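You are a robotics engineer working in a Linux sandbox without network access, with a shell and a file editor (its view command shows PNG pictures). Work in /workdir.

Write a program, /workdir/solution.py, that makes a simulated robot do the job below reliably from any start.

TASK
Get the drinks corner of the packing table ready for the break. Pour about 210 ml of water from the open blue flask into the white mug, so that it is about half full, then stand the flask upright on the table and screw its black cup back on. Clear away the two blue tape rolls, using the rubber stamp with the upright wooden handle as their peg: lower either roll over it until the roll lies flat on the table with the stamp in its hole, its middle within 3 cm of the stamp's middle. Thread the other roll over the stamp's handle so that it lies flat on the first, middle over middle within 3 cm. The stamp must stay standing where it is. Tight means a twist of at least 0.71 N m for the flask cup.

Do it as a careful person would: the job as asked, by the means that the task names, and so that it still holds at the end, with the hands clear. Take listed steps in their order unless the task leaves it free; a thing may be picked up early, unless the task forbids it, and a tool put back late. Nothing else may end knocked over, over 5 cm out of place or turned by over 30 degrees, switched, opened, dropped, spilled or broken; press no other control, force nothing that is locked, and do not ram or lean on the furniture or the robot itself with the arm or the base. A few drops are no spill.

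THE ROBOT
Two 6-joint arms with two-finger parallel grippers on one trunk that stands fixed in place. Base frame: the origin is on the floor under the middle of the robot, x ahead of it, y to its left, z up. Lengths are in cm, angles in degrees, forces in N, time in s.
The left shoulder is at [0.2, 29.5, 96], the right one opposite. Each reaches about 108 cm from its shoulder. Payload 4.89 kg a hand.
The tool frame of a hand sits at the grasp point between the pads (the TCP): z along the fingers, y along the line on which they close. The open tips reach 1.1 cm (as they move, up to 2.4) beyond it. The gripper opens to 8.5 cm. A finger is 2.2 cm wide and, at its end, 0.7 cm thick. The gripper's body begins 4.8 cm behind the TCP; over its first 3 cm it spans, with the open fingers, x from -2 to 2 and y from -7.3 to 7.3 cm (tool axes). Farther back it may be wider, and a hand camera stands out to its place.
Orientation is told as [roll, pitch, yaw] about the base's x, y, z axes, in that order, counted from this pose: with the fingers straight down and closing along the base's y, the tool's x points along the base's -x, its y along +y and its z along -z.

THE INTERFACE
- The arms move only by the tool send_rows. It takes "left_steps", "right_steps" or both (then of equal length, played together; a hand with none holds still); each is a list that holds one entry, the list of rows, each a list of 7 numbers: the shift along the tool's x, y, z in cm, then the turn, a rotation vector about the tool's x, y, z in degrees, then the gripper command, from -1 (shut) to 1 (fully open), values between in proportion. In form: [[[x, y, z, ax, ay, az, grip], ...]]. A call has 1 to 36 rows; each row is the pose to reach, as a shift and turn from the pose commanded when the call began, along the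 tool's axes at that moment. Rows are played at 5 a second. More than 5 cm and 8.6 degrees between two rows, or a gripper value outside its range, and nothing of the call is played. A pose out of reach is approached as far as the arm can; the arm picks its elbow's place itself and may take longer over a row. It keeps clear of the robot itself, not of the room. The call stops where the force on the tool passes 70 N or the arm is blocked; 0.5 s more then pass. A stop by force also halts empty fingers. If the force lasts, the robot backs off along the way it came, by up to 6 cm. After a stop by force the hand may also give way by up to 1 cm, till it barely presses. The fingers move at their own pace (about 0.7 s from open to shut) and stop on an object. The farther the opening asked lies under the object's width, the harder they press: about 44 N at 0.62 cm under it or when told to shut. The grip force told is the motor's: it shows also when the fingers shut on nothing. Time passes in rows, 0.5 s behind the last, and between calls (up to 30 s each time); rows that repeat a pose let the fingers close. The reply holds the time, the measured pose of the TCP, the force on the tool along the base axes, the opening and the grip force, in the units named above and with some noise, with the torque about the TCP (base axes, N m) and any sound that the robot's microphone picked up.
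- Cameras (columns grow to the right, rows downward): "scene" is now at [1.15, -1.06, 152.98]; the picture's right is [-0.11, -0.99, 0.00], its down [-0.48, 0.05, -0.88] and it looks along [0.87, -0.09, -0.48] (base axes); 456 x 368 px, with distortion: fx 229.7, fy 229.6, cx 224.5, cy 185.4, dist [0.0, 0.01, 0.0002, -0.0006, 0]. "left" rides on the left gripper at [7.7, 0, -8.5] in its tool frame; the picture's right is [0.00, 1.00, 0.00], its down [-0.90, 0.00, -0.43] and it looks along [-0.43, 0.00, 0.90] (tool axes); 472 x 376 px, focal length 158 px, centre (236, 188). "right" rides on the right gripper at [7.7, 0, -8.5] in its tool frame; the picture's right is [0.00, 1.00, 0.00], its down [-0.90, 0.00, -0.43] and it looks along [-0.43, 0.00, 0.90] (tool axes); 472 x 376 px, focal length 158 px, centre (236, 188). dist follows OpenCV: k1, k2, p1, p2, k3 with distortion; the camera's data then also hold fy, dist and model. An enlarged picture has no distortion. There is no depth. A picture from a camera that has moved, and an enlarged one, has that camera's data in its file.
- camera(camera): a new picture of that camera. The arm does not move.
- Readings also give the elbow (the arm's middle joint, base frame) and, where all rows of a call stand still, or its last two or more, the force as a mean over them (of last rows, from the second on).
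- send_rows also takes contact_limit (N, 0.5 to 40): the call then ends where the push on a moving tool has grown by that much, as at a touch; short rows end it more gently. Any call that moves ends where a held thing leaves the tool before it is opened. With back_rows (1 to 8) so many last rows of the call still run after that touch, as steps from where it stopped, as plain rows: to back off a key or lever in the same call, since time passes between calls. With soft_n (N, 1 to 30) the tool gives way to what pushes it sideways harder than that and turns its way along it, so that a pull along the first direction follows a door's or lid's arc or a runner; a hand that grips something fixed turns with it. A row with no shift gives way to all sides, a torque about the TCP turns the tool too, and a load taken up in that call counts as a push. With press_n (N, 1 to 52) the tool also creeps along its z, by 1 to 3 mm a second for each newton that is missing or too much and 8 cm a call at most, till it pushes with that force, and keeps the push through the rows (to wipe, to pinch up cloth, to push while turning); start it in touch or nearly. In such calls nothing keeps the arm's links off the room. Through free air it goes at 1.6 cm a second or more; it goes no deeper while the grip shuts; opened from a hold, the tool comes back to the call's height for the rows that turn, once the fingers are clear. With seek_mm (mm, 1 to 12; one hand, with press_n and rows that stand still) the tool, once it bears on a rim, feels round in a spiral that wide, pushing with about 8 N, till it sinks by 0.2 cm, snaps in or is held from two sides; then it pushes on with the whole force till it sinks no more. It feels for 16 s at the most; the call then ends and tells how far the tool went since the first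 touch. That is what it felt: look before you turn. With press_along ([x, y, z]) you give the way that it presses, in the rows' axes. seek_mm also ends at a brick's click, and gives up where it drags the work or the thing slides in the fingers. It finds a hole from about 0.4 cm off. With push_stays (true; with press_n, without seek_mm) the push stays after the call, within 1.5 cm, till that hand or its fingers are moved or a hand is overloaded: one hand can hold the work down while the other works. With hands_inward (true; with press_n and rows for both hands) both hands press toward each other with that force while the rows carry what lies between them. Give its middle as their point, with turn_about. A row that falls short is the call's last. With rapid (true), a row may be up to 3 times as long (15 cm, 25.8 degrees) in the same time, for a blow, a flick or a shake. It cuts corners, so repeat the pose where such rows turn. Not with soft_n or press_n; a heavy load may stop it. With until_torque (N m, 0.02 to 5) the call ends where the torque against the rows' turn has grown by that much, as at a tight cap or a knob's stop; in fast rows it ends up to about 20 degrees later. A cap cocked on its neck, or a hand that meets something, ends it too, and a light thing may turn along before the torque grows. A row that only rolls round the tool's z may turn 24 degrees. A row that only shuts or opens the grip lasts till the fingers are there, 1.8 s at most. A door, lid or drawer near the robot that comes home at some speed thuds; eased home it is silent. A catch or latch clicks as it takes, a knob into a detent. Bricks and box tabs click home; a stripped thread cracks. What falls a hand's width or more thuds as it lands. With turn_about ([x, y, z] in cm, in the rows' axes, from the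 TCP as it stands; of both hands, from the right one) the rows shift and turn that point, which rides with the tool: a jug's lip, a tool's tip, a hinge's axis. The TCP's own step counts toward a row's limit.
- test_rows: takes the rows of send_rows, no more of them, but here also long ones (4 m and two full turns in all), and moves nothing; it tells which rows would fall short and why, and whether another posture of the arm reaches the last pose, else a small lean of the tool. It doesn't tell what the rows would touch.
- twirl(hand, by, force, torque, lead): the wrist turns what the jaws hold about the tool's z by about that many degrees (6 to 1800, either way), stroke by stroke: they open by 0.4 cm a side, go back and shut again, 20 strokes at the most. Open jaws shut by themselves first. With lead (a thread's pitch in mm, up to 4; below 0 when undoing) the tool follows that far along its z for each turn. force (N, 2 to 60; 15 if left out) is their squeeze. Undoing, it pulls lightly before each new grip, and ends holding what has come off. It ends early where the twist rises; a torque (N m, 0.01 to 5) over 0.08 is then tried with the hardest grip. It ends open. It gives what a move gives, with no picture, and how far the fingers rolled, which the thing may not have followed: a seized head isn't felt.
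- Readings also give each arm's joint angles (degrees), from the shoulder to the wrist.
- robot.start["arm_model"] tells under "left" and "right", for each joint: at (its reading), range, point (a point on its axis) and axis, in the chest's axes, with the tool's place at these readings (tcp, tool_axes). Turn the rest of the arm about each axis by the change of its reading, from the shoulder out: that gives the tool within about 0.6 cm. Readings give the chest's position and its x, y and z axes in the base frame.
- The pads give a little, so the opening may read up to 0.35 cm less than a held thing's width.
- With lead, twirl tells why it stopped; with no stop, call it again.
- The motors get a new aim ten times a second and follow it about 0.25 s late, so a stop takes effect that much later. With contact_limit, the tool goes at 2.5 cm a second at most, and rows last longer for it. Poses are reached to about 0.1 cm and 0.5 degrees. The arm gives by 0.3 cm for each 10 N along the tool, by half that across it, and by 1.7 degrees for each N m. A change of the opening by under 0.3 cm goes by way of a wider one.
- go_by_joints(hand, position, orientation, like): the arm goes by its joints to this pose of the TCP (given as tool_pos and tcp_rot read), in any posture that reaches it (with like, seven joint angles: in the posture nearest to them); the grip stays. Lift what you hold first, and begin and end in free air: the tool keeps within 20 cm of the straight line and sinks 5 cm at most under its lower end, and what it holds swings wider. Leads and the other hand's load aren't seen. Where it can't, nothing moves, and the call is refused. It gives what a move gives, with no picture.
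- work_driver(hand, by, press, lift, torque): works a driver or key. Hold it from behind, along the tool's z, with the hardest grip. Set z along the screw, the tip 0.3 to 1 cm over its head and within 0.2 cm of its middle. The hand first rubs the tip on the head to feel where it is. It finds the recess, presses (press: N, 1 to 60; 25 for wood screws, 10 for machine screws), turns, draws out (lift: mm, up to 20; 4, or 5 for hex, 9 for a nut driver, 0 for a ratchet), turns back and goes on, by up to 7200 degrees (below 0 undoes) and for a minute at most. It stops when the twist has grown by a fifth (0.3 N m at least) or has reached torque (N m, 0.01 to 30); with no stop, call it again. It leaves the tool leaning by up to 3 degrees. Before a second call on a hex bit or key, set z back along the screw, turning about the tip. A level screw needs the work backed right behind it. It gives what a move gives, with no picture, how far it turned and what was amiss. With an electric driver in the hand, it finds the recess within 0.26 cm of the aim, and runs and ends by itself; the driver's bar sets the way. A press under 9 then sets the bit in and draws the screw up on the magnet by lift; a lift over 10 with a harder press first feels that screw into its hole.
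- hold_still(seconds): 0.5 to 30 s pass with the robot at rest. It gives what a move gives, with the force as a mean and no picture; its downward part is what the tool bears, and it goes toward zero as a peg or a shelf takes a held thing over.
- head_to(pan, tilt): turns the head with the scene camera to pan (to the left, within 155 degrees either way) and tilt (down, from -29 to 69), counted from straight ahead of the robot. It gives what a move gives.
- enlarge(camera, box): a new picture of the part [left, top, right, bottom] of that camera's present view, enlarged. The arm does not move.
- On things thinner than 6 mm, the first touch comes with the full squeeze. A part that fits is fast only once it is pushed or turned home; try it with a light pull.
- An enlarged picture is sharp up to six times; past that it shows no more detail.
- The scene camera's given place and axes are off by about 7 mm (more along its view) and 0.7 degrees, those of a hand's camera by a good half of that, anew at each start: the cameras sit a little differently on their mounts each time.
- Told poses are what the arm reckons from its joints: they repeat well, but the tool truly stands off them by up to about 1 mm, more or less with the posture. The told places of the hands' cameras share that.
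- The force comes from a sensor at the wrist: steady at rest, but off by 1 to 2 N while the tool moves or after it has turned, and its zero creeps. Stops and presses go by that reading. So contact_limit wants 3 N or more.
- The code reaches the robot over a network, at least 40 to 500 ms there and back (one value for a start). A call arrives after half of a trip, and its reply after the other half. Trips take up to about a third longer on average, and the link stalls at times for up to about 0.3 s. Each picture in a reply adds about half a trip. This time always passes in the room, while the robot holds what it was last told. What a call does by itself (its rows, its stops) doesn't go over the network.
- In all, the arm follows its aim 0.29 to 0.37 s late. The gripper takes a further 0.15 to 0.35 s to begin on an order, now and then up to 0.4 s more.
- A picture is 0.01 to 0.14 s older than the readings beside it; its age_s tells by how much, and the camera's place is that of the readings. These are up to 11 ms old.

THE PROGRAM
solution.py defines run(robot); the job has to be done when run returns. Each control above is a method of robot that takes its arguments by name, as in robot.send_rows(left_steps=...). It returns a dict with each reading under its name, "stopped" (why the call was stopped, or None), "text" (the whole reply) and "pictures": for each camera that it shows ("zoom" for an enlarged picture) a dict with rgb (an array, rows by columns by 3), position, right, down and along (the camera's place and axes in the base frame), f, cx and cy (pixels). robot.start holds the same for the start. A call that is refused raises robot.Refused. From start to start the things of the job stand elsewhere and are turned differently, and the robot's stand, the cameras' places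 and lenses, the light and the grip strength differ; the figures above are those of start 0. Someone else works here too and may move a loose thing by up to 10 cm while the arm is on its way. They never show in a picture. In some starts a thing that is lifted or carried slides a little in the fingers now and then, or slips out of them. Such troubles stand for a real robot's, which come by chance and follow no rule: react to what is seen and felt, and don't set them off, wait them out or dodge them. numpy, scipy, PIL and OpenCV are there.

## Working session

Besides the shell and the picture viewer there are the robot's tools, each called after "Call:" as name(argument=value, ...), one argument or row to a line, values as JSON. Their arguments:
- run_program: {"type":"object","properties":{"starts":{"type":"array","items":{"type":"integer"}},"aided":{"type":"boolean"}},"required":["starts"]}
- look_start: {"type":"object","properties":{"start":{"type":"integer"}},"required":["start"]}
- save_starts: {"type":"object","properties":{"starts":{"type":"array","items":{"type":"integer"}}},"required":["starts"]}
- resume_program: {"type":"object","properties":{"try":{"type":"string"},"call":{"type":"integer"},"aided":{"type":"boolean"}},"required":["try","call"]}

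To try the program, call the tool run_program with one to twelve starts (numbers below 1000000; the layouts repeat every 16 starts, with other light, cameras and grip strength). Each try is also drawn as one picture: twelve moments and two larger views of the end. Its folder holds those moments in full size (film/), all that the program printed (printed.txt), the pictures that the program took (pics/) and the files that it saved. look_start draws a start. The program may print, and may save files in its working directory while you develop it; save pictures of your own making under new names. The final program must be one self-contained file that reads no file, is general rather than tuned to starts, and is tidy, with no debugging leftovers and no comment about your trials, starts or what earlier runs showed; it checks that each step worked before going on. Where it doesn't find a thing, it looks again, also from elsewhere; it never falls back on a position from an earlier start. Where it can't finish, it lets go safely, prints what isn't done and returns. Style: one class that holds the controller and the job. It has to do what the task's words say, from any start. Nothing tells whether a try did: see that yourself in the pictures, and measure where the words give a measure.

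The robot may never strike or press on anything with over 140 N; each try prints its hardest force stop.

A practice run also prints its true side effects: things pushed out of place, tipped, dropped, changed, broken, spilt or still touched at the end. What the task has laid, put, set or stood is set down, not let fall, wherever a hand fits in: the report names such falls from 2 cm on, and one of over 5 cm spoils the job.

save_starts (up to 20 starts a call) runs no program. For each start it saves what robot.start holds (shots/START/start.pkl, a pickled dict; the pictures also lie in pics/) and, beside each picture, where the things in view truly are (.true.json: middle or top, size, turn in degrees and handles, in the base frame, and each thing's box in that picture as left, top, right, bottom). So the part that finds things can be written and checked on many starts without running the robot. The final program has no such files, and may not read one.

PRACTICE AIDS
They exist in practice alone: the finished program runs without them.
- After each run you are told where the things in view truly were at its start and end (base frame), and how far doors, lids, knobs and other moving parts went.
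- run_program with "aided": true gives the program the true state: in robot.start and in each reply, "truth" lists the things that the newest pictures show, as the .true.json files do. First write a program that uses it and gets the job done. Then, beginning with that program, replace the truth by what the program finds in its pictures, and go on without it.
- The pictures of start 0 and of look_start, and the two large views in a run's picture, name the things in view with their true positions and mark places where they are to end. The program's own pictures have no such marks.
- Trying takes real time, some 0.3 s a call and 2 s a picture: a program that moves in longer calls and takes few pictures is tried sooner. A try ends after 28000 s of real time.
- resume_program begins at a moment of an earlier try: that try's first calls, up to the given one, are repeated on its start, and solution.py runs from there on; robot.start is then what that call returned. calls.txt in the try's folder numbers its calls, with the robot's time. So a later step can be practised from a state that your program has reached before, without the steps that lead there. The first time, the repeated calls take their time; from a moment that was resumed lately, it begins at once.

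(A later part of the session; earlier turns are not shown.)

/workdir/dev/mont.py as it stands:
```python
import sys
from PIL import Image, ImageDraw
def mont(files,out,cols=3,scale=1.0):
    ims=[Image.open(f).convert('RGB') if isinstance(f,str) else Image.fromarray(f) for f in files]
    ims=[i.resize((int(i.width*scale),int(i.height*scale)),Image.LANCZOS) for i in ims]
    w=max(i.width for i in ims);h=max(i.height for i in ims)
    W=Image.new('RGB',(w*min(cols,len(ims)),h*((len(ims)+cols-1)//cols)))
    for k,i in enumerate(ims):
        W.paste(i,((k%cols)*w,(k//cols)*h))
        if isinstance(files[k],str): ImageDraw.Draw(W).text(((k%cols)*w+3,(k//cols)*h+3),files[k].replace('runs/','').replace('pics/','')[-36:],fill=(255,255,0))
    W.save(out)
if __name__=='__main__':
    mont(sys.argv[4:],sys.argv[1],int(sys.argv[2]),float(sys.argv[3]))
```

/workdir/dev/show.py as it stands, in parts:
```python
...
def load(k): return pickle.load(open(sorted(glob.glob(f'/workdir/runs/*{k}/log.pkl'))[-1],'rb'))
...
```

```bash
cd /workdir; ls runs/019_start18; cat runs/019_start18/out.txt | cut -c1-220 | sed -n 1,400p | tail -190
```

```text
calls.txt
film
film.png
log.pkl
out.txt
pics
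printed.txt
solution.py
[88 58s]   > travel left [ 35.    50.   129.99] lean 180.0
[88 58s]   > travel right [ 35.   -50.   129.99] lean 180.0
[88 58s]  > take_flask right
[88 58s]   > take right flask  8.5
[88 58s]    > travel right [ 69.7  -21.93 101.44] lean 118.0
[91 66s]    confirm flask right [ 79.26 -18.99  89.94] lean 0.0 yaw 0 sup 0.65 err [ 0.06 -0.19 -0.01]
[94 69s]    confirm flask right [ 79.27 -18.98  89.94] lean 0.0 yaw 0 sup 0.62 err [ 0.07 -0.18 -0.01]
[97 72s]    confirm flask right [ 79.26 -19.04  89.94] lean 0.0 yaw 0 sup 0.64 err [ 0.06 -0.24 -0.01]
[101 77s]    in hand flask right [ 79.28 -19.31  94.12] lean 0.9 yaw 17 sup 0.72 err [ 0.17 -0.12  0.17] TRUE slid [0.1 0.  0.1] tilt 0 vs 0 open 7.41 rel [-0.1  1.2 -0. ]
[101 77s]  > pouring_way
[102 77s]  > travel right [ 83.94 -50.78 111.21] lean 116.8
[104 83s]  in hand flask right [ 84.15 -50.89  99.91] lean 0.5 yaw 0 sup 0.66 err [ 0.12 -0.18  0.16] TRUE slid [0.1 0.  0.1] tilt 1 vs 1 open 7.41 rel [ 0.1  1.3 -0. ]
[106 83s]  confirm mug scene [ 84.07 -35.35  89.94] lean 0.0 yaw 0 sup 0.75 err [-1.03 -1.04 -0.06]
[108 87s]  in hand flask right [ 84.01 -60.06  98.27] lean 54.7 yaw 12 sup 0.71 err [0.17 0.07 0.17] TRUE slid [0.  0.  0.1] tilt 54 vs 54 open 7.41 rel [ 0.  1. -0.]
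[110 87s]  watch mug scene [ 84.06 -35.33  89.94] lean 0.0 yaw 0 sup 0.76 err [-1.04 -1.03 -0.06]
[112 90s]  in hand flask right [ 84.04 -61.98  98.21] lean 74.4 yaw 6 sup 0.68 err [0.15 0.2  0.22] TRUE slid [ 0.1  0.  -0.1] tilt 74 vs 74 open 7.41 rel [-0.1  1.6  0. ]
[114 90s]  watch mug scene [ 84.06 -35.32  89.94] lean 0.0 yaw 0 sup 0.76 err [-1.04 -1.02 -0.06]
[119 99s]  watch mug scene [ 84.06 -35.33  89.94] lean 0.0 yaw 0 sup 0.76 err [-1.04 -1.03 -0.06]
[119 99s]  LEVEL 76.0 None -8 [0.006, 3.74] 119
[120 99s]  in hand flask right [ 84.03 -62.11  98.13] lean 75.7 yaw 6 sup 0.66 err [0.07 0.14 0.27] TRUE slid [ 0.1  0.1 -0.1] tilt 75 vs 75 open 7.41 rel [ 0.2  1.2 -0. ]
[124 104s]  watch mug scene [ 84.06 -35.32  89.94] lean 0.0 yaw 0 sup 0.76 err [-1.04 -1.02 -0.06]
[124 104s]  LEVEL 78.0 None -29 [0.005, 3.62] 124
[125 104s]  in hand flask right [ 83.96 -62.16  98.3 ] lean 77.8 yaw 5 sup 0.64 err [0.01 0.2  0.27] TRUE slid [ 0.1  0.  -0.1] tilt 78 vs 78 open 7.41 rel [ 0.1  0.8 -0. ]
[129 109s]  watch mug scene [ 84.06 -35.32  89.94] lean 0.0 yaw 0 sup 0.76 err [-1.04 -1.02 -0.06]
[129 109s]  LEVEL 80.0 None -48 [0.006, 3.9] 129
[130 109s]  in hand flask right [ 84.11 -62.3   99.06] lean 79.5 yaw 4 sup 0.66 err [0.05 0.14 0.26] TRUE slid [ 0.1  0.1 -0.1] tilt 79 vs 79 open 7.41 rel [ 0.1  0.8 -0. ]
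[134 115s]  watch mug scene [ 84.06 -35.32  89.94] lean 0.0 yaw 0 sup 0.76 err [-1.04 -1.02 -0.06]
[134 115s]  LEVEL 82.0 None -33 [0.004, 3.46] 134
[135 115s]  in hand flask right [ 84.   -62.34 100.06] lean 81.9 yaw 4 sup 0.64 err [0.01 0.18 0.25] TRUE slid [ 0.1  0.  -0.1] tilt 82 vs 82 open 7.41 rel [ 0.1  0.6 -0. ]
[139 121s]  watch mug scene [ 84.05 -35.31  89.94] lean 0.0 yaw 0 sup 0.76 err [-1.05 -1.01 -0.06]
[139 121s]  LEVEL 83.0 None -33 [0.005, 3.34] 139
[140 121s]  in hand flask right [ 84.06 -62.34 100.49] lean 82.4 yaw 4 sup 0.66 err [0.03 0.1  0.27] TRUE slid [ 0.1  0.1 -0.1] tilt 82 vs 82 open 7.41 rel [ 0.2  0.5 -0. ]
[144 126s]  watch mug scene [ 84.05 -35.31  89.94] lean 0.0 yaw 0 sup 0.75 err [-1.05 -1.01 -0.06]
[144 126s]  LEVEL 84.0 None -29 [0.006, 3.94] 144
[145 126s]  in hand flask right [ 84.09 -62.39 100.8 ] lean 83.3 yaw 3 sup 0.66 err [0.05 0.18 0.19] TRUE slid [0.  0.1 0. ] tilt 83 vs 83 open 7.41 rel [ 0.2  0.4 -0. ]
[149 131s]  watch mug scene [ 84.05 -35.31  89.94] lean 0.0 yaw 0 sup 0.75 err [-1.05 -1.01 -0.06]
[149 131s]  LEVEL 85.0 None 17 [0.005, 3.74] 149
[150 131s]  in hand flask right [ 84.06 -62.33 101.38] lean 84.4 yaw 3 sup 0.67 err [-0.01  0.16  0.21] TRUE slid [0.1 0.1 0. ] tilt 84 vs 84 open 7.41 rel [0.2 0.3 0. ]
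[154 138s]  watch mug scene [ 84.05 -35.3   89.94] lean 0.0 yaw 0 sup 0.75 err [-1.05 -1.   -0.06]
[154 138s]  LEVEL 86.0 None 97 [0.005, 3.62] 154
[155 138s]  in hand flask right [ 84.13 -62.28 101.75] lean 85.5 yaw 2 sup 0.66 err [0.01 0.13 0.23] TRUE slid [ 0.1  0.1 -0. ] tilt 85 vs 85 open 7.41 rel [ 0.2  0.6 -0. ]
[159 143s]  watch mug scene [ 84.05 -35.31  89.94] lean 0.0 yaw 0 sup 0.75 err [-1.05 -1.01 -0.06]
[159 143s]  LEVEL 87.0 None 99 [0.005, 3.54] 159
[160 143s]  in hand flask right [ 84.1  -62.33 102.25] lean 86.5 yaw 2 sup 0.66 err [0.05 0.19 0.21] TRUE slid [ 0.1  0.1 -0. ] tilt 87 vs 87 open 7.41 rel [ 0.2  0.3 -0. ]
[164 148s]  watch mug scene [ 84.07 -35.31  89.94] lean 0.0 yaw 0 sup 0.74 err [-1.03 -1.01 -0.06]
[164 148s]  LEVEL 88.0 171 120 [0.056, 3.7] 164
[165 148s]  in hand flask right [ 84.07 -62.26 102.66] lean 87.5 yaw 2 sup 0.63 err [0.04 0.18 0.21] TRUE slid [ 0.1  0.1 -0. ] tilt 87 vs 87 open 7.41 rel [0.1 0.5 0. ]
[169 153s]  watch mug scene [ 84.07 -35.31  89.94] lean 0.0 yaw 0 sup 0.76 err [-1.03 -1.01 -0.06]
[169 153s]  LEVEL 88.65 192 166 [0.05, 4.1] 169
[170 153s]  in hand flask right [ 84.1  -62.24 102.91] lean 88.2 yaw 1 sup 0.66 err [0.03 0.2  0.21] TRUE slid [0.1 0.1 0. ] tilt 88 vs 88 open 7.41 rel [ 0.1  0.3 -0. ]
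[174 159s]  watch mug scene [ 84.07 -35.31  89.94] lean 0.0 yaw 0 sup 0.76 err [-1.03 -1.01 -0.06]
[174 159s]  LEVEL 88.95 202 172 [0.054, 4.34] 174
[175 159s]  in hand flask right [ 84.07 -62.29 103.07] lean 88.2 yaw 1 sup 0.66 err [0.03 0.15 0.17] TRUE slid [0.1 0.1 0. ] tilt 88 vs 88 open 7.41 rel [ 0.1  0.4 -0. ]
[176 165s] > stand_flask
[176 165s]  > set_down right
[176 165s]   > review
[178 165s]    confirm cup scene [68.1   4.84 89.93] lean 0.0 yaw -0 sup 1.00 
[179 165s]    confirm mug scene [ 84.08 -35.34  89.94] lean 0.0 yaw 0 sup 0.76 err [-1.02 -1.04 -0.06]
[180 165s]    confirm stamp scene [67.86 24.11 89.94] lean 0.0 yaw 1 sup 0.75 
[181 165s]    confirm roll 1 scene [89.36  6.2  89.94] lean 0.0 yaw 0 sup 1.00 err [ 0.06 -0.1  -0.01]
[182 165s]    confirm roll 2 scene [ 95.56 -13.28  89.94] lean 0.0 yaw 0 sup 0.99 err [ 0.06 -0.08 -0.01]
[182 165s]   > flask_spot right
[182 165s]   > travel right [ 68.8  -23.4  104.21] lean 116.8
[184 171s]   in hand flask right [ 68.93 -23.48  92.62] lean 0.4 yaw 17 sup 0.68 err [ 0.07 -0.13  0.17] TRUE slid [ 0.1 -0.  -0.2] tilt 1 vs 1 open 7.41 rel [-0.1  0.9  0. ]
   [186] send_rows STOP stopped in row 15 (right hand): the force on the tool changed by as much as was asked; the commanded pose now 
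[190 180s]   confirm flask right [ 69.15 -23.31  89.94] lean 0.0 yaw 17 sup 0.68 err [ 0.05 -0.11 -0.01]
[190 180s]  > find flask
[190 180s]   > travel left [ 35.    50.   129.99] lean 180.0
[191 182s]   > travel right [ 35.   -50.   129.99] lean 180.0
[192 185s]   > review
[194 185s]    confirm flask scene [ 68.99 -23.25  89.94] lean 0.0 yaw 17 sup 0.85 err [-0.11 -0.05 -0.01]
[195 185s]    confirm cup scene [68.1   4.84 89.94] lean 0.0 yaw -0 sup 1.00 
[196 185s]    confirm mug scene [ 84.08 -35.34  89.94] lean 0.0 yaw 0 sup 0.56 err [-1.02 -1.04 -0.06]
[197 185s]    confirm stamp scene [67.86 24.1  89.94] lean 0.0 yaw 0 sup 0.74 
[198 185s]    confirm roll 1 scene [89.36  6.19 89.94] lean 0.0 yaw 0 sup 1.00 err [ 0.06 -0.11 -0.01]
[199 185s]    confirm roll 2 scene [ 95.56 -13.29  89.94] lean 0.0 yaw 0 sup 0.99 err [ 0.06 -0.09 -0.01]
[199 185s]   > travel left [ 35.    50.   129.99] lean 180.0
[199 185s]   > travel right [ 35.   -50.   129.99] lean 180.0
[200 188s] > close_flask
[200 188s]  > find flask cup
[200 188s]   > travel left [ 35.    50.   129.99] lean 180.0
[200 188s]   > travel right [ 35.   -50.   129.99] lean 180.0
[200 188s]   > review
[202 188s]    confirm flask scene [ 69.01 -23.25  89.94] lean 0.0 yaw 17 sup 0.85 err [-0.09 -0.05 -0.01]
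[203 188s]    confirm cup scene [68.1   4.84 89.93] lean 0.0 yaw -0 sup 1.00 
[204 188s]    confirm mug scene [ 84.08 -35.34  89.94] lean 0.0 yaw 0 sup 0.55 err [-1.02 -1.04 -0.06]
[205 188s]    confirm stamp scene [67.86 24.1  89.94] lean 0.0 yaw 1 sup 0.74 
[206 188s]    confirm roll 1 scene [89.36  6.2  89.94] lean 0.0 yaw 0 sup 1.00 err [ 0.06 -0.1  -0.01]
[207 188s]    confirm roll 2 scene [ 95.56 -13.29  89.94] lean 0.0 yaw 0 sup 0.99 err [ 0.06 -0.09 -0.01]
[207 188s]   > travel left [ 35.    50.   129.99] lean 180.0
[207 188s]   > travel right [ 35.   -50.   129.99] lean 180.0
[207 188s]  closing right 3.416175667451623
[207 188s]  > take right cup  8.5
[207 188s]   > travel right [ 68.07   4.84 103.74] lean 180.0
[210 194s]   confirm cup right [68.12  4.83 89.96] lean 0.0 yaw -0 sup 0.99 err [ 0.12 -0.17 -0.04]
[213 196s]   confirm cup right [68.15  4.83 89.96] lean 0.0 yaw -0 sup 0.98 err [ 0.15 -0.17 -0.04]
[216 199s]   confirm cup right [68.17  4.83 89.97] lean 0.0 yaw -0 sup 0.93 err [ 0.17 -0.17 -0.03]
[221 205s]   in hand cup right [68.19  4.64 94.97] lean 0.4 yaw 37 sup 0.82 err [ 0.07 -0.14 -0.03] TRUE slid [-0.1 -0.   0. ] tilt 0 vs 0 open 7.36 rel [0. 0. 0.]
[221 205s]  > travel right [ 69.15 -23.31 122.64] lean 180.0
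[222 210s]  > travel left [ 62.2  -16.12 101.44] lean 118.0
[225 215s]  confirm flask left [ 69.12 -23.41  89.95] lean 0.0 yaw 17 sup 0.73 err [ 0.02 -0.21 -0.  ]
[228 218s]  confirm flask left [ 69.08 -23.44  89.94] lean 0.0 yaw 17 sup 0.77 err [-0.02 -0.24 -0.01]
[231 222s]  confirm flask left [ 69.04 -23.42  89.94] lean 0.0 yaw 17 sup 0.74 err [-0.06 -0.22 -0.11]
[235 225s]  in hand cup right [ 69.05 -23.54 117.75] lean 0.3 yaw 16 sup 0.78 err [ 0.06 -0.26  0.05] TRUE slid [-0.1  0.1 -0. ] tilt 1 vs 0 open 7.36 rel [ 0. -0.  0.]
   [237] send_rows STOP stopped in row 28 (right hand): the force on the tool changed by as much as was asked; the commanded pose now 
[237 232s]  cup down at 0.44205571236153673 [0.0, 0.1, 0.4]
[239 235s]  > tighten right left
[242 241s]   gripped [69.09, -23.48, 114.68] [-0.1, -0.1, 70.4] [-1.7, -0.5, 1.6] [0.04, -0.26, -0.09] [69.07, -23.46, 101.41] [0.4, -62.0, -46.8] [1.0, 0.1, 0.3] [0.01, 0.09, 0.03] 7.36 -65.8 None None
[243 251s]   stroke [69.08, -23.51, 114.55] [-0.1, -0.1, -37.0] [2.5, -0.1, -3.1] [0.03, 0.5, 0.23] [69.06, -23.47, 101.41] [0.4, -62.0, -46.9] [0.9, 0.1, 0.4] [-0.02, 0.1, -0.03] 7.36 41.7 None None
[246 258s]   gripped [69.11, -23.43, 114.6] [0.1, -0.1, 70.8] [-1.5, 0.1, 0.4] [0.0, 0.01, 0.03] [69.07, -23.48, 101.41] [0.4, -62.0, -46.8] [0.8, -0.2, 0.0] [-0.06, 0.03, 0.02] 7.32 -66.2 None None
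[247 266s]   stroke [69.13, -23.5, 114.46] [0.1, -0.2, -37.1] [2.4, -3.3, -3.6] [-0.23, 0.5, 0.24] [69.05, -23.43, 101.41] [0.3, -62.0, -46.8] [0.2, 1.7, -0.2] [-0.09, 0.05, -0.03] 7.32 41.8 None None
[250 274s]   gripped [69.12, -23.53, 114.68] [0.5, 0.0, 70.7] [-1.6, 0.4, 2.4] [0.03, 0.21, 0.02] [69.07, -23.48, 101.42] [0.3, -61.9, -46.7] [1.4, -0.5, 0.1] [-0.02, 0.1, 0.03] 7.2 -66.2 None None
[251 282s]   stroke [69.21, -23.5, 114.57] [0.1, 0.2, -37.2] [0.0, 0.6, -2.3] [0.27, 0.19, 0.25] [69.11, -23.47, 101.42] [-0.1, -62.0, -46.5] [2.7, -0.9, 0.4] [-0.13, 0.15, -0.06] 7.2 41.7 None None
[254 290s]   gripped [69.07, -23.51, 114.67] [0.3, 0.1, 70.6] [-0.2, 0.5, 2.4] [-0.05, 0.24, 0.01] [69.05, -23.47, 101.41] [0.4, -62.1, -46.8] [0.0, -0.7, -0.2] [-0.08, -0.05, 0.03] 7.28 -66.1 None None
   [255] send_rows STOP stopped in row 7 (right hand): the torque grew by the amount asked; the commanded pose is now the measured one
[255 292s]   stroke [69.08, -23.52, 114.65] [0.3, 0.1, 54.5] [0.7, 1.0, 0.2] [-0.03, 0.0, -0.4] [69.06, -23.48, 101.41] [0.4, -62.1, -46.8] [0.3, -0.8, 0.2] [0.06, 0.02, 0.48] 7.28 -50.0 None None
[256 293s]   step [69.08, -23.53, 114.65] [0.3, 0.1, 53.9] [-0.6, 0.2, 0.2] [-0.01, -0.05, -0.1] [69.05, -23.5, 101.41] [0.3, -62.1, -47.2] [1.6, -0.4, 0.2] [-0.02, 0.06, 0.21] 7.28 -49.4 None None
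[257 294s]   step [69.07, -23.53, 114.65] [0.3, 0.1, 53.5] [0.0, 0.2, -0.1] [0.0, 0.06, 0.16] [69.05, -23.5, 101.41] [0.3, -62.1, -47.6] [0.2, -0.6, 0.3] [0.07, 0.01, -0.06] 7.28 -48.9 None None
[258 296s]   step [69.07, -23.53, 114.65] [0.3, 0.1, 52.7] [-0.6, -0.3, -0.4] [0.09, -0.12, 0.55] [69.04, -23.49, 101.41] [0.3, -62.0, -48.2] [0.0, 0.2, 0.3] [0.0, 0.24, -0.52] 7.28 -48.2 None None
[259 297s]   step [69.06, -23.52, 114.65] [0.3, 0.1, 51.7] [-0.1, -0.4, -0.1] [0.04, -0.01, 0.66] [69.04, -23.49, 101.41] [0.3, -62.0, -48.4] [-0.3, -0.3, 0.2] [0.08, 0.22, -0.6] 7.28 -47.2 None None
[260 298s]   step [69.06, -23.52, 114.65] [0.3, 0.1, 50.7] [0.1, 0.2, 0.5] [-0.05, 0.13, 0.58] [69.04, -23.49, 101.41] [0.3, -62.0, -48.5] [0.5, -0.4, 0.4] [0.16, -0.02, -0.5] 7.28 -46.2 None None
[261 300s]   step [69.06, -23.52, 114.65] [0.3, 0.1, 49.3] [0.0, -0.2, -0.3] [0.01, -0.07, 0.77] [69.03, -23.49, 101.41] [0.3, -62.0, -48.5] [-0.7, 0.2, 0.3] [0.08, 0.28, -0.67] 7.28 -44.8 None None
[262 301s]   step [69.05, -23.52, 114.65] [0.3, 0.1, 48.4] [0.2, -0.3, -0.7] [0.02, 0.03, 0.77] [69.03, -23.49, 101.41] [0.3, -62.0, -48.7] [-0.9, 0.0, 0.2] [0.12, 0.01, -0.57] 7.28 -43.9 None None
[263 302s]   step [69.05, -23.52, 114.64] [0.3, 0.1, 47.2] [0.5, -0.7, -0.4] [0.09, 0.1, 0.79] [69.03, -23.49, 101.41] [0.3, -62.0, -48.7] [-0.3, 0.1, 0.2] [0.09, -0.05, -0.74] 7.28 -42.7 None None
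[264 304s]   step [69.05, -23.52, 114.64] [0.3, 0.1, 46.1] [-0.3, -0.2, 0.2] [-0.01, 0.1, 0.89] [69.02, -23.49, 101.41] [0.3, -62.0, -48.9] [0.4, 0.2, 0.2] [0.13, 0.04, -0.8] 7.28 -41.6 None None
[265 305s]   step [69.05, -23.52, 114.64] [0.3, 0.1, 45.1] [0.6, -0.8, -0.4] [0.1, 0.12, 0.9] [69.02, -23.49, 101.41] [0.3, -62.0, -48.9] [-0.5, 0.1, 0.2] [0.04, -0.08, -0.77] 7.28 -40.6 None None
[266 306s]   step [69.04, -23.52, 114.64] [0.3, 0.1, 43.8] [0.2, -0.8, -0.9] [0.07, 0.07, 0.96] [69.02, -23.49, 101.41] [0.3, -62.0, -49.0] [-0.6, 0.1, 0.0] [0.11, 0.06, -0.87] 7.28 -39.3 None None
[270 314s]  > travel left [ 35.    50.   129.99] lean 180.0
[271 319s]  > travel right [ 35.   -50.   129.99] lean 180.0
[274 322s]  confirm cup scene [ 68.39 -23.45 110.23] lean 3.3 yaw 133 sup 0.87 
[274 322s] > lay_roll
[274 322s]  > find stamp roll 1 roll 2
[274 322s]   > travel left [ 35.    50.   129.99] lean 180.0
[275 324s]   > travel right [ 35.   -50.   129.99] lean 180.0
[275 324s]   > review
[277 324s]    confirm flask scene [ 68.98 -23.55  89.94] lean 0.0 yaw 133 sup 0.77 err [-0.12 -0.05 -0.01]
[278 324s]    confirm mug NOT SEEN
[282 324s]    confirm mug NOT SEEN
[283 324s]    confirm mug NOT SEEN
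[284 324s]    confirm stamp scene [67.85 24.1  89.94] lean 0.0 yaw 1 sup 0.75 
[285 324s]    confirm roll 1 scene [89.36  6.2  89.94] lean 0.0 yaw 0 sup 1.00 err [ 0.06 -0.1  -0.01]
[286 324s]    confirm roll 2 scene [ 95.56 -13.29  89.94] lean 0.0 yaw 0 sup 0.99 err [ 0.06 -0.09 -0.01]
[286 324s]   > travel left [ 35.    50.   129.99] lean 180.0
[286 324s]   > travel right [ 35.   -50.   129.99] lean 180.0
[286 324s]  roll plan roll 1 right 3.449197291260088
[286 324s]  > take right roll 1  4.2
[286 324s]   > travel right [ 87.67  10.4  101.84] lean 135.0
[289 334s]   confirm roll 1 right [89.43  6.08 89.96] lean 0.0 yaw 0 sup 1.00 err [ 0.13 -0.22  0.01]
[292 337s]   confirm roll 1 right [89.45  6.07 89.97] lean 0.0 yaw 0 sup 0.91 err [ 0.15 -0.23  0.02]
[295 340s]   confirm roll 1 right [89.47  6.08 89.97] lean 0.0 yaw 0 sup 0.63 err [ 0.17 -0.22  0.02]
[300 345s]   in hand roll 1 right [89.49  5.98 95.01] lean 0.4 yaw 14 sup 0.94 err [ 0.09 -0.21  0.06] TRUE slid [-0.   0.1  0.1] tilt 0 vs 0 open 2.09 rel [-0.5 -0.2 -0. ]
[300 345s]  > travel right [ 67.23  28.92 104.84] lean 135.0
[303 349s]  confirm stamp right [68.02 24.1  89.93] lean 0.0 yaw 0 sup 0.81 err [ 0.12 -0.2  -0.02]
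[305 349s]  in hand roll 1 right [ 67.91  24.26 101.92] lean 0.3 yaw 1 sup 0.91 err [ 0.01 -0.13  0.07] TRUE slid [0. 0. 0.] tilt 0 vs 0 open 2.09 rel [-0.1 -0.2  0. ]
[308 352s]  in hand roll 1 right [68.05 24.38 99.49] lean 0.4 yaw 1 sup 0.91 err [ 0.05 -0.22  0.04] TRUE slid [0.  0.1 0.1] tilt 1 vs 0 open 2.09 rel [-0.2 -0.3  0. ]
   [310] send_rows STOP stopped in row 6 (right hand): the force on the tool changed by as much as was asked; the commanded pose now l
[310 362s]  roll down at 0.12498128812066511 [-0.4, 0.1, 0.7]
[314 366s]  confirm roll 1 right [67.99 24.36 90.08] lean 0.5 yaw 1 sup 0.85 err [-0.   -0.24  0.13]
[316 366s]  confirm stamp right [68.31 24.   89.93] lean 0.0 yaw -0 sup 0.71 err [ 0.11 -0.2  -0.02]
[316 366s]  > travel right [ 35.   -50.   129.99] lean 180.0
[317 372s] > lay_roll
[317 372s]  > find stamp roll 1 roll 2
[317 372s]   > travel left [ 35.    50.   129.99] lean 180.0
[317 372s]   > travel right [ 35.   -50.   129.99] lean 180.0
[318 374s]   > review
[320 374s]    confirm flask scene [ 69.   -23.55  89.94] lean 0.0 yaw 133 sup 0.77 err [-0.1  -0.05 -0.01]
[321 374s]    confirm mug NOT SEEN
[325 374s]    confirm mug NOT SEEN
[326 374s]    confirm stamp scene [68.11 24.07 89.94] lean 0.0 yaw -1 sup 0.56 
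[327 374s]    confirm roll 2 scene [ 95.56 -13.29  89.94] lean 0.0 yaw 0 sup 0.99 err [ 0.06 -0.09 -0.01]
[327 374s]   > travel left [ 35.    50.   129.99] lean 180.0
[327 374s]   > travel right [ 35.   -50.   129.99] lean 180.0
[327 374s]  roll plan roll 2 left 4.7453862411746295
[327 374s]  > take left roll 2  4.2
[327 374s]   > travel left [ 92.22 -16.38 101.84] lean 135.0
[330 383s]   confirm roll 2 left [ 95.52 -13.48  89.97] lean 0.0 yaw 0 sup 0.99 err [ 0.02 -0.28  0.02]
[333 386s]   confirm roll 2 left [ 95.55 -13.47  89.99] lean 0.0 yaw 0 sup 0.89 err [ 0.05 -0.27  0.04]
[336 388s]   confirm roll 2 left [ 95.51 -13.46  89.96] lean 0.0 yaw 0 sup 0.41 err [ 0.01 -0.26  0.01]
[341 394s]   in hand roll 2 left [ 95.37 -13.68  95.1 ] lean 0.3 yaw -40 sup 0.66 err [-0.02 -0.19  0.05] TRUE slid [-0.1  0.1  0.1] tilt 0 vs 0 open 2.11 rel [ 0.6  0.3 -0. ]
[341 394s]  > travel left [ 67.45  19.29 104.84] lean 135.0
[344 399s]  confirm stamp left [68.31 24.08 89.93] lean 0.0 yaw -0 sup 0.63 err [ 0.11 -0.12 -0.02]
[346 399s]  in hand roll 2 left [ 68.04  23.67 101.99] lean 1.4 yaw 1 sup 0.89 err [ 0.07 -0.13 -0.16] TRUE slid [-0.1 -0.   0.2] tilt 1 vs 0 open 2.11 rel [ 0.1  1.5 -0. ]
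[349 402s]  in hand roll 2 left [68.36 23.86 99.55] lean 0.8 yaw 1 sup 0.82 err [ 0.04 -0.14 -0.1 ] TRUE slid [-0.1 -0.   0.2] tilt 1 vs 1 open 2.11 rel [0.3 0.6 0. ]
   [350] send_rows STOP stopped in row 32 (left hand): the force on the tool changed by as much as was asked; the commanded pose now l
[350 409s]  roll down at 0.0811255843884453 [0.1, -0.2, 1.0]
[354 413s]  confirm roll 2 left [68.35 23.72 92.5 ] lean 0.5 yaw 0 sup 0.70 err [ 0.05 -0.19  0.05]
[356 413s]  confirm stamp left [68.15 24.01 89.93] lean 0.0 yaw 7 sup 0.51 err [-0.05 -0.19 -0.02]
[356 413s]  > travel left [ 35.    50.   129.99] lean 180.0
The drinks corner is ready.
[357 418s] END cpu 21
```

View /workdir/start0/pics/000_scene.png

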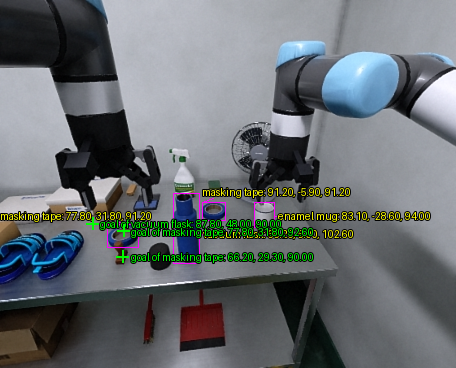

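```bash
cd /workdir && python3 - <<'E'
import pickle,sys
sys.path.insert(0,'dev')
for r in ('18','20','23'):
    L=pickle.load(open(f'runs/019_start{r}/log.pkl','rb'))
    last=None
    for p in L['pics']:
        for t in p.get('truth') or []:
            if t['name'].endswith('stamp'):
                v=(t['centre'],t.get('tilt'),t.get('yaw',t.get('turn')))
                if v!=last: print(r,p['n'],v)
                last=v
    print(t)
E
sed -n 300,320p runs/019_start18/calls.txt | cut -c1-200
for r in 20 23; do grep -E " step | stroke | gripped " runs/019_start$r/out.txt | awk -F'[][]' '{print $2,$3,"T",$10,"H",$18,$19}'; done
grep -l "left the tool" runs/*/out.txt; grep -B6 -A12 "left the tool" runs/01[5-8]*/out.txt | cut -c1-260 | head -50
```

```text
18 17 ([67.9, 24.3, 93.9], 0, 180.0)
18 313 ([68.2, 24.2, 93.9], 0, 179.0)
{'name': 'flask cup', 'centre': [69.1, -23.5, 113.2], 'size': [7.4, 7.2, 6.6], 'yaw': 170.0, 'tilt': 0, 'foot_top_z': [109.9, 116.5]}
20 17 ([75.3, 19.3, 93.9], 0, -180.0)
{'name': 'spray bottle', 'centre': [112.4, 3.0, 103.5], 'size': [11.1, 5.8, 27.0], 'yaw': -100.0, 'tilt': 0, 'foot_top_z': [90.0, 117.0]}
23 16 ([88.6, 19.1, 93.9], 0, 180.0)
{'name': 'sponge', 'centre': [115.0, -18.0, 91.6], 'corners': [[110.5, -21.0, 90.3], [119.5, -21.0, 90.3], [119.5, -15.1, 90.3], [110.5, -15.1, 92.9]], 'top_z': 93.2}
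300 345.2 s enlarge
301 349.4 s send_rows
302 349.5 s camera
303 349.7 s enlarge
304 349.9 s camera
305 350.1 s enlarge
306 351.7 s send_rows
307 351.8 s camera
308 352.0 s enlarge
309 359.9 s send_rows
310 361.8 s send_rows
311 363.5 s send_rows
312 366.2 s send_rows
313 366.3 s camera
314 366.5 s enlarge
315 366.7 s camera
316 366.9 s enlarge
317 372.5 s send_rows
318 373.8 s send_rows
319 373.9 s camera
320 374.1 s enlarge
241 231s    gripped  T 0.0, -0.02, -0.02 H -0.12, -0.01, -0.03  7.37 -66.9 None None
242 239s    stroke  T 0.3, -0.28, 0.13 H 0.03, 0.0, -0.07  7.37 40.5 None None
245 248s    gripped  T -0.04, -0.02, 0.0 H -0.14, 0.11, -0.05  7.28 -66.4 None None
246 256s    stroke  T 0.32, -0.35, 0.15 H 0.15, -0.06, -0.07  7.28 40.7 None None
249 265s    gripped  T -0.22, -0.03, 0.02 H 0.04, 0.14, 0.07  7.19 -66.4 None None
250 273s    stroke  T 0.88, -0.47, 0.15 H 0.27, 0.03, 0.01  7.19 40.9 None None
253 282s    gripped  T -0.01, -0.03, 0.0 H -0.07, 0.06, 0.02  7.28 -66.2 None None
254 284s    stroke  T -0.01, 0.04, -0.26 H 0.08, 0.07, 0.33  7.28 -49.2 None None
255 286s    step  T -0.05, 0.02, 0.0 H 0.03, 0.02, 0.11  7.28 -48.7 None None
256 287s    step  T -0.06, 0.08, 0.28 H -0.04, -0.12, -0.24  7.28 -48.1 None None
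257 288s    step  T 0.04, 0.06, 0.52 H -0.05, -0.05, -0.47  7.28 -47.0 None None
258 290s    step  T -0.01, 0.07, 0.58 H -0.01, -0.01, -0.52  7.28 -46.0 None None
259 291s    step  T -0.04, 0.05, 0.61 H -0.02, 0.0, -0.56  7.28 -45.0 None None
260 292s    step  T -0.04, -0.01, 0.63 H 0.03, 0.11, -0.56  7.28 -43.9 None None
261 294s    step  T -0.17, 0.01, 0.71 H 0.03, 0.01, -0.65  7.28 -42.7 None None
262 295s    step  T 0.02, 0.04, 0.76 H -0.09, -0.02, -0.72  7.28 -41.5 None None
263 296s    step  T 0.04, 0.01, 0.85 H -0.05, 0.04, -0.78  7.28 -40.5 None None
264 298s    step  T 0.01, 0.12, 0.82 H -0.01, -0.03, -0.74  7.28 -39.3 None None
265 299s    step  T -0.05, -0.01, 0.84 H 0.05, -0.07, -0.75  7.28 -38.1 None None
266 300s    step  T -0.01, 0.02, 0.88 H 0.06, -0.04, -0.74  7.28 -37.0 None None
267 302s    step  T 0.05, 0.04, 0.92 H 0.01, -0.08, -0.86  7.28 -35.8 None None
268 303s    step  T 0.05, 0.02, 0.94 H 0.0, -0.09, -0.86  7.24 -34.9 None None
269 304s    step  T 0.28, 0.26, 0.95 H 0.07, -0.05, -0.79  7.24 -33.6 None None
270 306s    step  T 0.3, 0.3, 0.99 H 0.05, -0.1, -0.86  7.24 -32.2 None None
251 295s    gripped  T -0.26, -0.1, 0.03 H 0.05, -0.02, -0.02  7.36 -67.4 None None
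252 303s    stroke  T 0.63, 0.31, 0.01 H 0.07, 0.04, -0.08  7.36 40.1 None None
255 312s    gripped  T 0.06, -0.23, 0.0 H 0.03, -0.04, -0.04  7.28 -66.3 None None
256 320s    stroke  T 0.82, 0.27, 0.03 H -0.06, 0.08, -0.16  7.28 41.0 None None
259 330s    gripped  T -0.01, -0.14, 0.01 H 0.11, 0.03, -0.04  7.16 -66.1 None None
260 338s    stroke  T 1.49, 0.4, 0.01 H -0.08, -0.04, -0.15  7.21 40.8 None None
263 346s    gripped  T 0.03, -0.25, -0.01 H 0.11, 0.03, 0.05  7.28 -66.0 None None
264 349s    stroke  T 0.11, 0.1, -0.41 H 0.1, 0.07, 0.36  7.28 -48.9 None None
265 350s    step  T 0.05, 0.11, -0.08 H 0.04, 0.01, 0.1  7.28 -48.4 None None
266 352s    step  T 0.06, 0.14, 0.22 H 0.0, 0.05, -0.2  7.28 -47.8 None None
267 353s    step  T 0.09, 0.15, 0.53 H 0.01, 0.07, -0.49  7.28 -47.2 None None
268 354s    step  T 0.1, 0.1, 0.56 H -0.03, 0.08, -0.54  7.28 -46.0 None None
269 356s    step  T 0.04, 0.17, 0.64 H -0.01, 0.03, -0.58  7.28 -44.8 None None
270 357s    step  T 0.11, 0.36, 0.7 H -0.02, 0.09, -0.63  7.28 -43.9 None None
271 359s    step  T 0.16, 0.34, 0.73 H -0.03, 0.02, -0.69  7.28 -42.7 None None
272 360s    step  T 0.11, 0.46, 0.77 H -0.06, 0.1, -0.81  7.28 -41.6 None None
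273 362s    step  T 0.17, 0.45, 0.85 H -0.12, 0.03, -0.9  7.28 -40.6 None None
274 363s    step  T 0.2, 0.34, 0.89 H -0.06, 0.1, -0.91  7.28 -39.6 None None
275 365s    step  T 0.35, 0.46, 0.98 H 0.01, 0.14, -0.98  7.28 -38.1 None None
runs/018_start18/out.txt
runs/018_start18/out.txt-[251 213s]  closing right 3.3958452132316648
runs/018_start18/out.txt-[251 213s]  > take right cup  8.5
runs/018_start18/out.txt-[251 213s]   > travel right [ 68.08   4.84 103.7 ] lean 180.0
runs/018_start18/out.txt-[254 222s]   confirm cup right [68.12  4.79 89.92] lean 0.0 yaw -0 sup 0.99 err [ 0.12 -0.21 -0.08]
runs/018_start18/out.txt-[257 225s]   confirm cup right [68.16  4.81 89.93] lean 0.0 yaw -0 sup 0.98 err [ 0.16 -0.19 -0.07]
runs/018_start18/out.txt-[260 228s]   confirm cup right [68.16  4.81 89.93] lean 0.0 yaw -0 sup 0.93 err [ 0.16 -0.19 -0.07]
runs/018_start18/out.txt:   [263] send_rows STOP stopped in row 7 (right hand): the held thing left the tool; the commanded pose is now the measured one
runs/018_start18/out.txt-[265 234s]   in hand cup right [67.28  4.48 94.08] lean 0.1 yaw 37 sup 0.25 err [-0.81 -0.42  4.08]
runs/018_start18/out.txt-[265 234s]   !! take the cup has slipped
runs/018_start18/out.txt-Traceback (most recent call last):
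runs/018_start18/out.txt-  File "/workdir/dev/dbg.py", line 65, in go
runs/018_start18/out.txt-    try: body(c)
runs/018_start18/out.txt-         ~~~~^^^
runs/018_start18/out.txt-  File "solution.py", line 4, in body
runs/018_start18/out.txt-    c.close_flask(); c.lay_roll(); c.lay_roll()
runs/018_start18/out.txt-    ~~~~~~~~~~~~~^^
runs/018_start18/out.txt-  File "/workdir/dev/dbg.py", line 49, in g
runs/018_start18/out.txt-    try: return f(s,*a,**k)
runs/018_start18/out.txt-                ~^^^^^^^^^^
```

```bash
cd /workdir && python3 - <<'E'
import pickle,sys,collections
sys.path.insert(0,'dev')
import core
L=pickle.load(open(f'runs/019_start18/log.pkl','rb'))
print(collections.Counter(p['cam'] for p in L['pics']))
s=pickle.loads(L['snaps'][239])
print({k:v for k,v in s['state'].items() if k not in ('truth',)})
for r in ('18','20','23'):
    L=pickle.load(open(f'runs/019_start{r}/log.pkl','rb'))
    print(r,{(pickle.loads(v)['state']['right_gripper_force'],pickle.loads(v)['state']['left_gripper_force']) for v in L['snaps'].values()})
E
awk '{print $4}' runs/019_start18/calls.txt | sort | uniq -c; du -sh runs/019_start18 runs; df -h /workdir | tail -1; cat dev/t2.py; cat dev/off.py
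```

```text
Counter({'scene': 101, 'right': 74, 'left': 45})
{'stopped': None, 'text': "time: 235.3\nleft_tool_pos: [69.06, -23.46, 101.41]\nleft_tcp_rot: [0.5, -62.0, -46.9]\nleft_force: [0.7, 0.1, 0.1]\nleft_torque: [-0.01, 0.03, 0.04]\nleft_opening: 7.32\nleft_gripper_force: 43.2\nleft_joint angles: [34.9, 46.1, 0.0, 77.0, 184.7, 79.9, -5.7]\nleft_elbow: [30.69, 23.91, 125.4]\nright_tool_pos: [69.14, -23.49, 114.63]\nright_tcp_rot: [0.2, 0.0, 16.7]\nright_force: [0.2, 0.0, -0.5]\nright_torque: [-0.01, 0.04, 0.02]\nright_opening: 8.53\nright_gripper_force: 0.1\nright_joint angles: [4.5, 21.2, 0.0, 64.2, 85.4, 89.8, -12.2]\nright_elbow: [21.2, -40.1, 135.61]\nright joints allow a turn about the tool's z of: [180.0, -160.0]\nchest position: [0.0, 0.0, 95.99]\nchest axes: [[1.0, 0.0, 0.0], [0.0, 1.0, 0.0], [0.0, 0.0, 1.0]]\nhead pan, tilt: [0.1, 38.1]", 'time': 235.3, 'left_tool_pos': [69.06, -23.46, 101.41], 'left_tcp_rot': [0.5, -62.0, -46.9], 'left_force': [0.7, 0.1, 0.1], 'left_torque': [-0.01, 0.03, 0.04], 'left_opening': 7.32, 'left_gripper_force': 43.2, 'left_joint angles': [34.9, 46.1, 0.0, 77.0, 184.7, 79.9, -5.7], 'left_elbow': [30.69, 23.91, 125.4], 'right_tool_pos': [69.14, -23.49, 114.63], 'right_tcp_rot': [0.2, 0.0, 16.7], 'right_force': [0.2, 0.0, -0.5], 'right_torque': [-0.01, 0.04, 0.02], 'right_opening': 8.53, 'right_gripper_force': 0.1, 'right_joint angles': [4.5, 21.2, 0.0, 64.2, 85.4, 89.8, -12.2], 'right_elbow': [21.2, -40.1, 135.61], "right joints allow a turn about the tool's z of": [180.0, -160.0], 'chest position': [0.0, 0.0, 95.99], 'chest axes': [[1.0, 0.0, 0.0], [0.0, 1.0, 0.0], [0.0, 0.0, 1.0]], 'head pan, tilt': [0.1, 38.1]}
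18 {(43.6, 0.1), (43.7, 0.0), (0.0, 0.0), (0.1, 0.0), (0.0, 0.1), (0.1, 0.1), (0.1, 43.2), (0.1, 44.1), (0.0, 0.2), (0.1, 0.2), (44.0, 0.2), (44.1, 0.1)}
20 {(0.1, 32.1), (0.0, 0.0), (0.1, 0.0), (0.0, 0.1), (0.1, 0.1), (0.2, 0.0), (31.7, 0.1), (31.5, 0.1), (0.2, 32.5), (31.2, 0.0), (31.8, 0.1), (0.1, 31.9)}
23 {(0.0, 37.9), (0.0, 0.0), (0.1, 0.0), (0.1, 38.6), (38.2, 0.0), (38.7, 0.1), (0.0, 0.1), (0.1, 0.1), (0.2, 0.0), (0.3, 0.2), (0.1, 0.3), (0.0, 38.2)}
     79 camera
    141 enlarge
      1 head_to
     20 hold_still
    116 send_rows
161M	runs/019_start18
1.1G	runs
/dev/vda        252G  2.6G   79G   4% /
from off import *
def why(c,p,level):
    if p.room>2: return ''
    o=''
    for tag,P,ig,kw in (('pick',[frame(UP*r)@p.grip for r in (0,4,9)],[p.name],dict(opening=ROLL_OPENING)),('lay',[frame(UP*r)@p.lay for r in (0,5,10)],['stamp',p.name]+list(ROLLS)*level,dict(opening=2.8,load=SimpleNamespace(name=p.name,pose=inv(p.lay)@p.seat)))):
        B=c.body(p.hand,P,**kw)[1]
        G={n:c.gap_to_thing(B,n,q) for n,q in c.things.items() if n not in ig}|{'room':c.gap_to_room(B)}
        for n,g in G.items():
            if g.min()<2: i=np.unravel_index(g.argmin(),g.shape); o+=f" ({tag} {n} {g.min():.1f} {B[i].round()})"
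    return o
for s in map(int,sys.argv[1:] or range(16)):
    c=blank(s,True); f=c.front
    for h in HANDS: put(c,h,c.home(h))
    L=pickle.load(open(glob.glob(f'/workdir/runs/0[01][09]_start{s+16}/log.pkl')[0],'rb'))
    w=c.as_view('scene',L[0]); w.tiles=[c.as_view('scene',p) for p in L if p['tag'].startswith('tile')]
    c.find_front(w); print(round(c.front-f,1),c.right_end-TRUTH[s]['table'][1]+94.5,end=' : '); c.front=f
    c.picture=lambda cam: SimpleNamespace(camera='scene',told=frame((1.5,0,152.5)))
    X,Y=np.meshgrid(np.arange(*AREA_X),np.arange(*AREA_Y),indexing='ij'); ty=TRUTH[s]['table'][1]
    c.clutter=ndimage.distance_transform_edt(~((X>f+3)&(X<f+33)&(Y>ty-3.5)))-.5
    t=time.time()
    room,g=c.flask_grip('right',c.things['flask'][:3,3])
    c.held['right']=SimpleNamespace(name='flask',pose=inv(g)@frame(c.things['flask'][:3,3],UP*bearing(g[:,2]))); c.state['right_opening']=7.4
    out=f"{s} grip {room:.1f} az{bearing(g[:,2]):.0f} h{g[2,3]-90:.0f}"
    try:
        w=c.pouring_way(); out+=f"| pour {w.side} {w.azimuth} {w.spin}"
    except RuntimeError as e: out+=str(e)
    try:
        g=c.flask_spot('right'); c.held={}; c.things['flask']=g; P=c.closing_plan(); out+=f"| spot {g[:2,3].round()} close {P.turner} {P.room:.1f} h{P.hold[2,3]-90}"
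    except RuntimeError as e: out+=str(e)
    c.held={}; c.settled.add('cup'); del c.things['cup']
    for level in (0,1):
        p=c.choose_roll(level); out+=f" | {p.name} {p.hand} {p.room:.1f}"+why(c,p,level); c.settled.add(p.name); c.things[p.name]=p.seat
    print(out,round(time.time()-t,1))
import sys,pickle,glob,json,time; sys.path.insert(0,'/workdir/dev')
from core import *
from mont import mont
TRUTH={int(k):v for k,v in json.load(open('/workdir/dev/truth.json')).items()}
def blank(s=0,things=False):
    c=DrinksCorner(SimpleNamespace(start=pickle.load(open(f'/workdir/shots/{s%16}/start.pkl','rb'))))
    if things:
        c.things={n:frame((*TRUTH[s%16][n],90)) for n in THINGS}; c.front=TRUTH[s%16]['table'][0]-33.8
    return c
def put(c,h,pose):
    c.state[h+'_tool_pos']=pose[:3,3]; c.state[h+'_tcp_rot']=Rotation.from_matrix(pose[:3,:3]@np.diag([-1.,1,-1])).as_euler('xyz',degrees=True)
np.set_printoptions(precision=2,suppress=True,linewidth=200)
```

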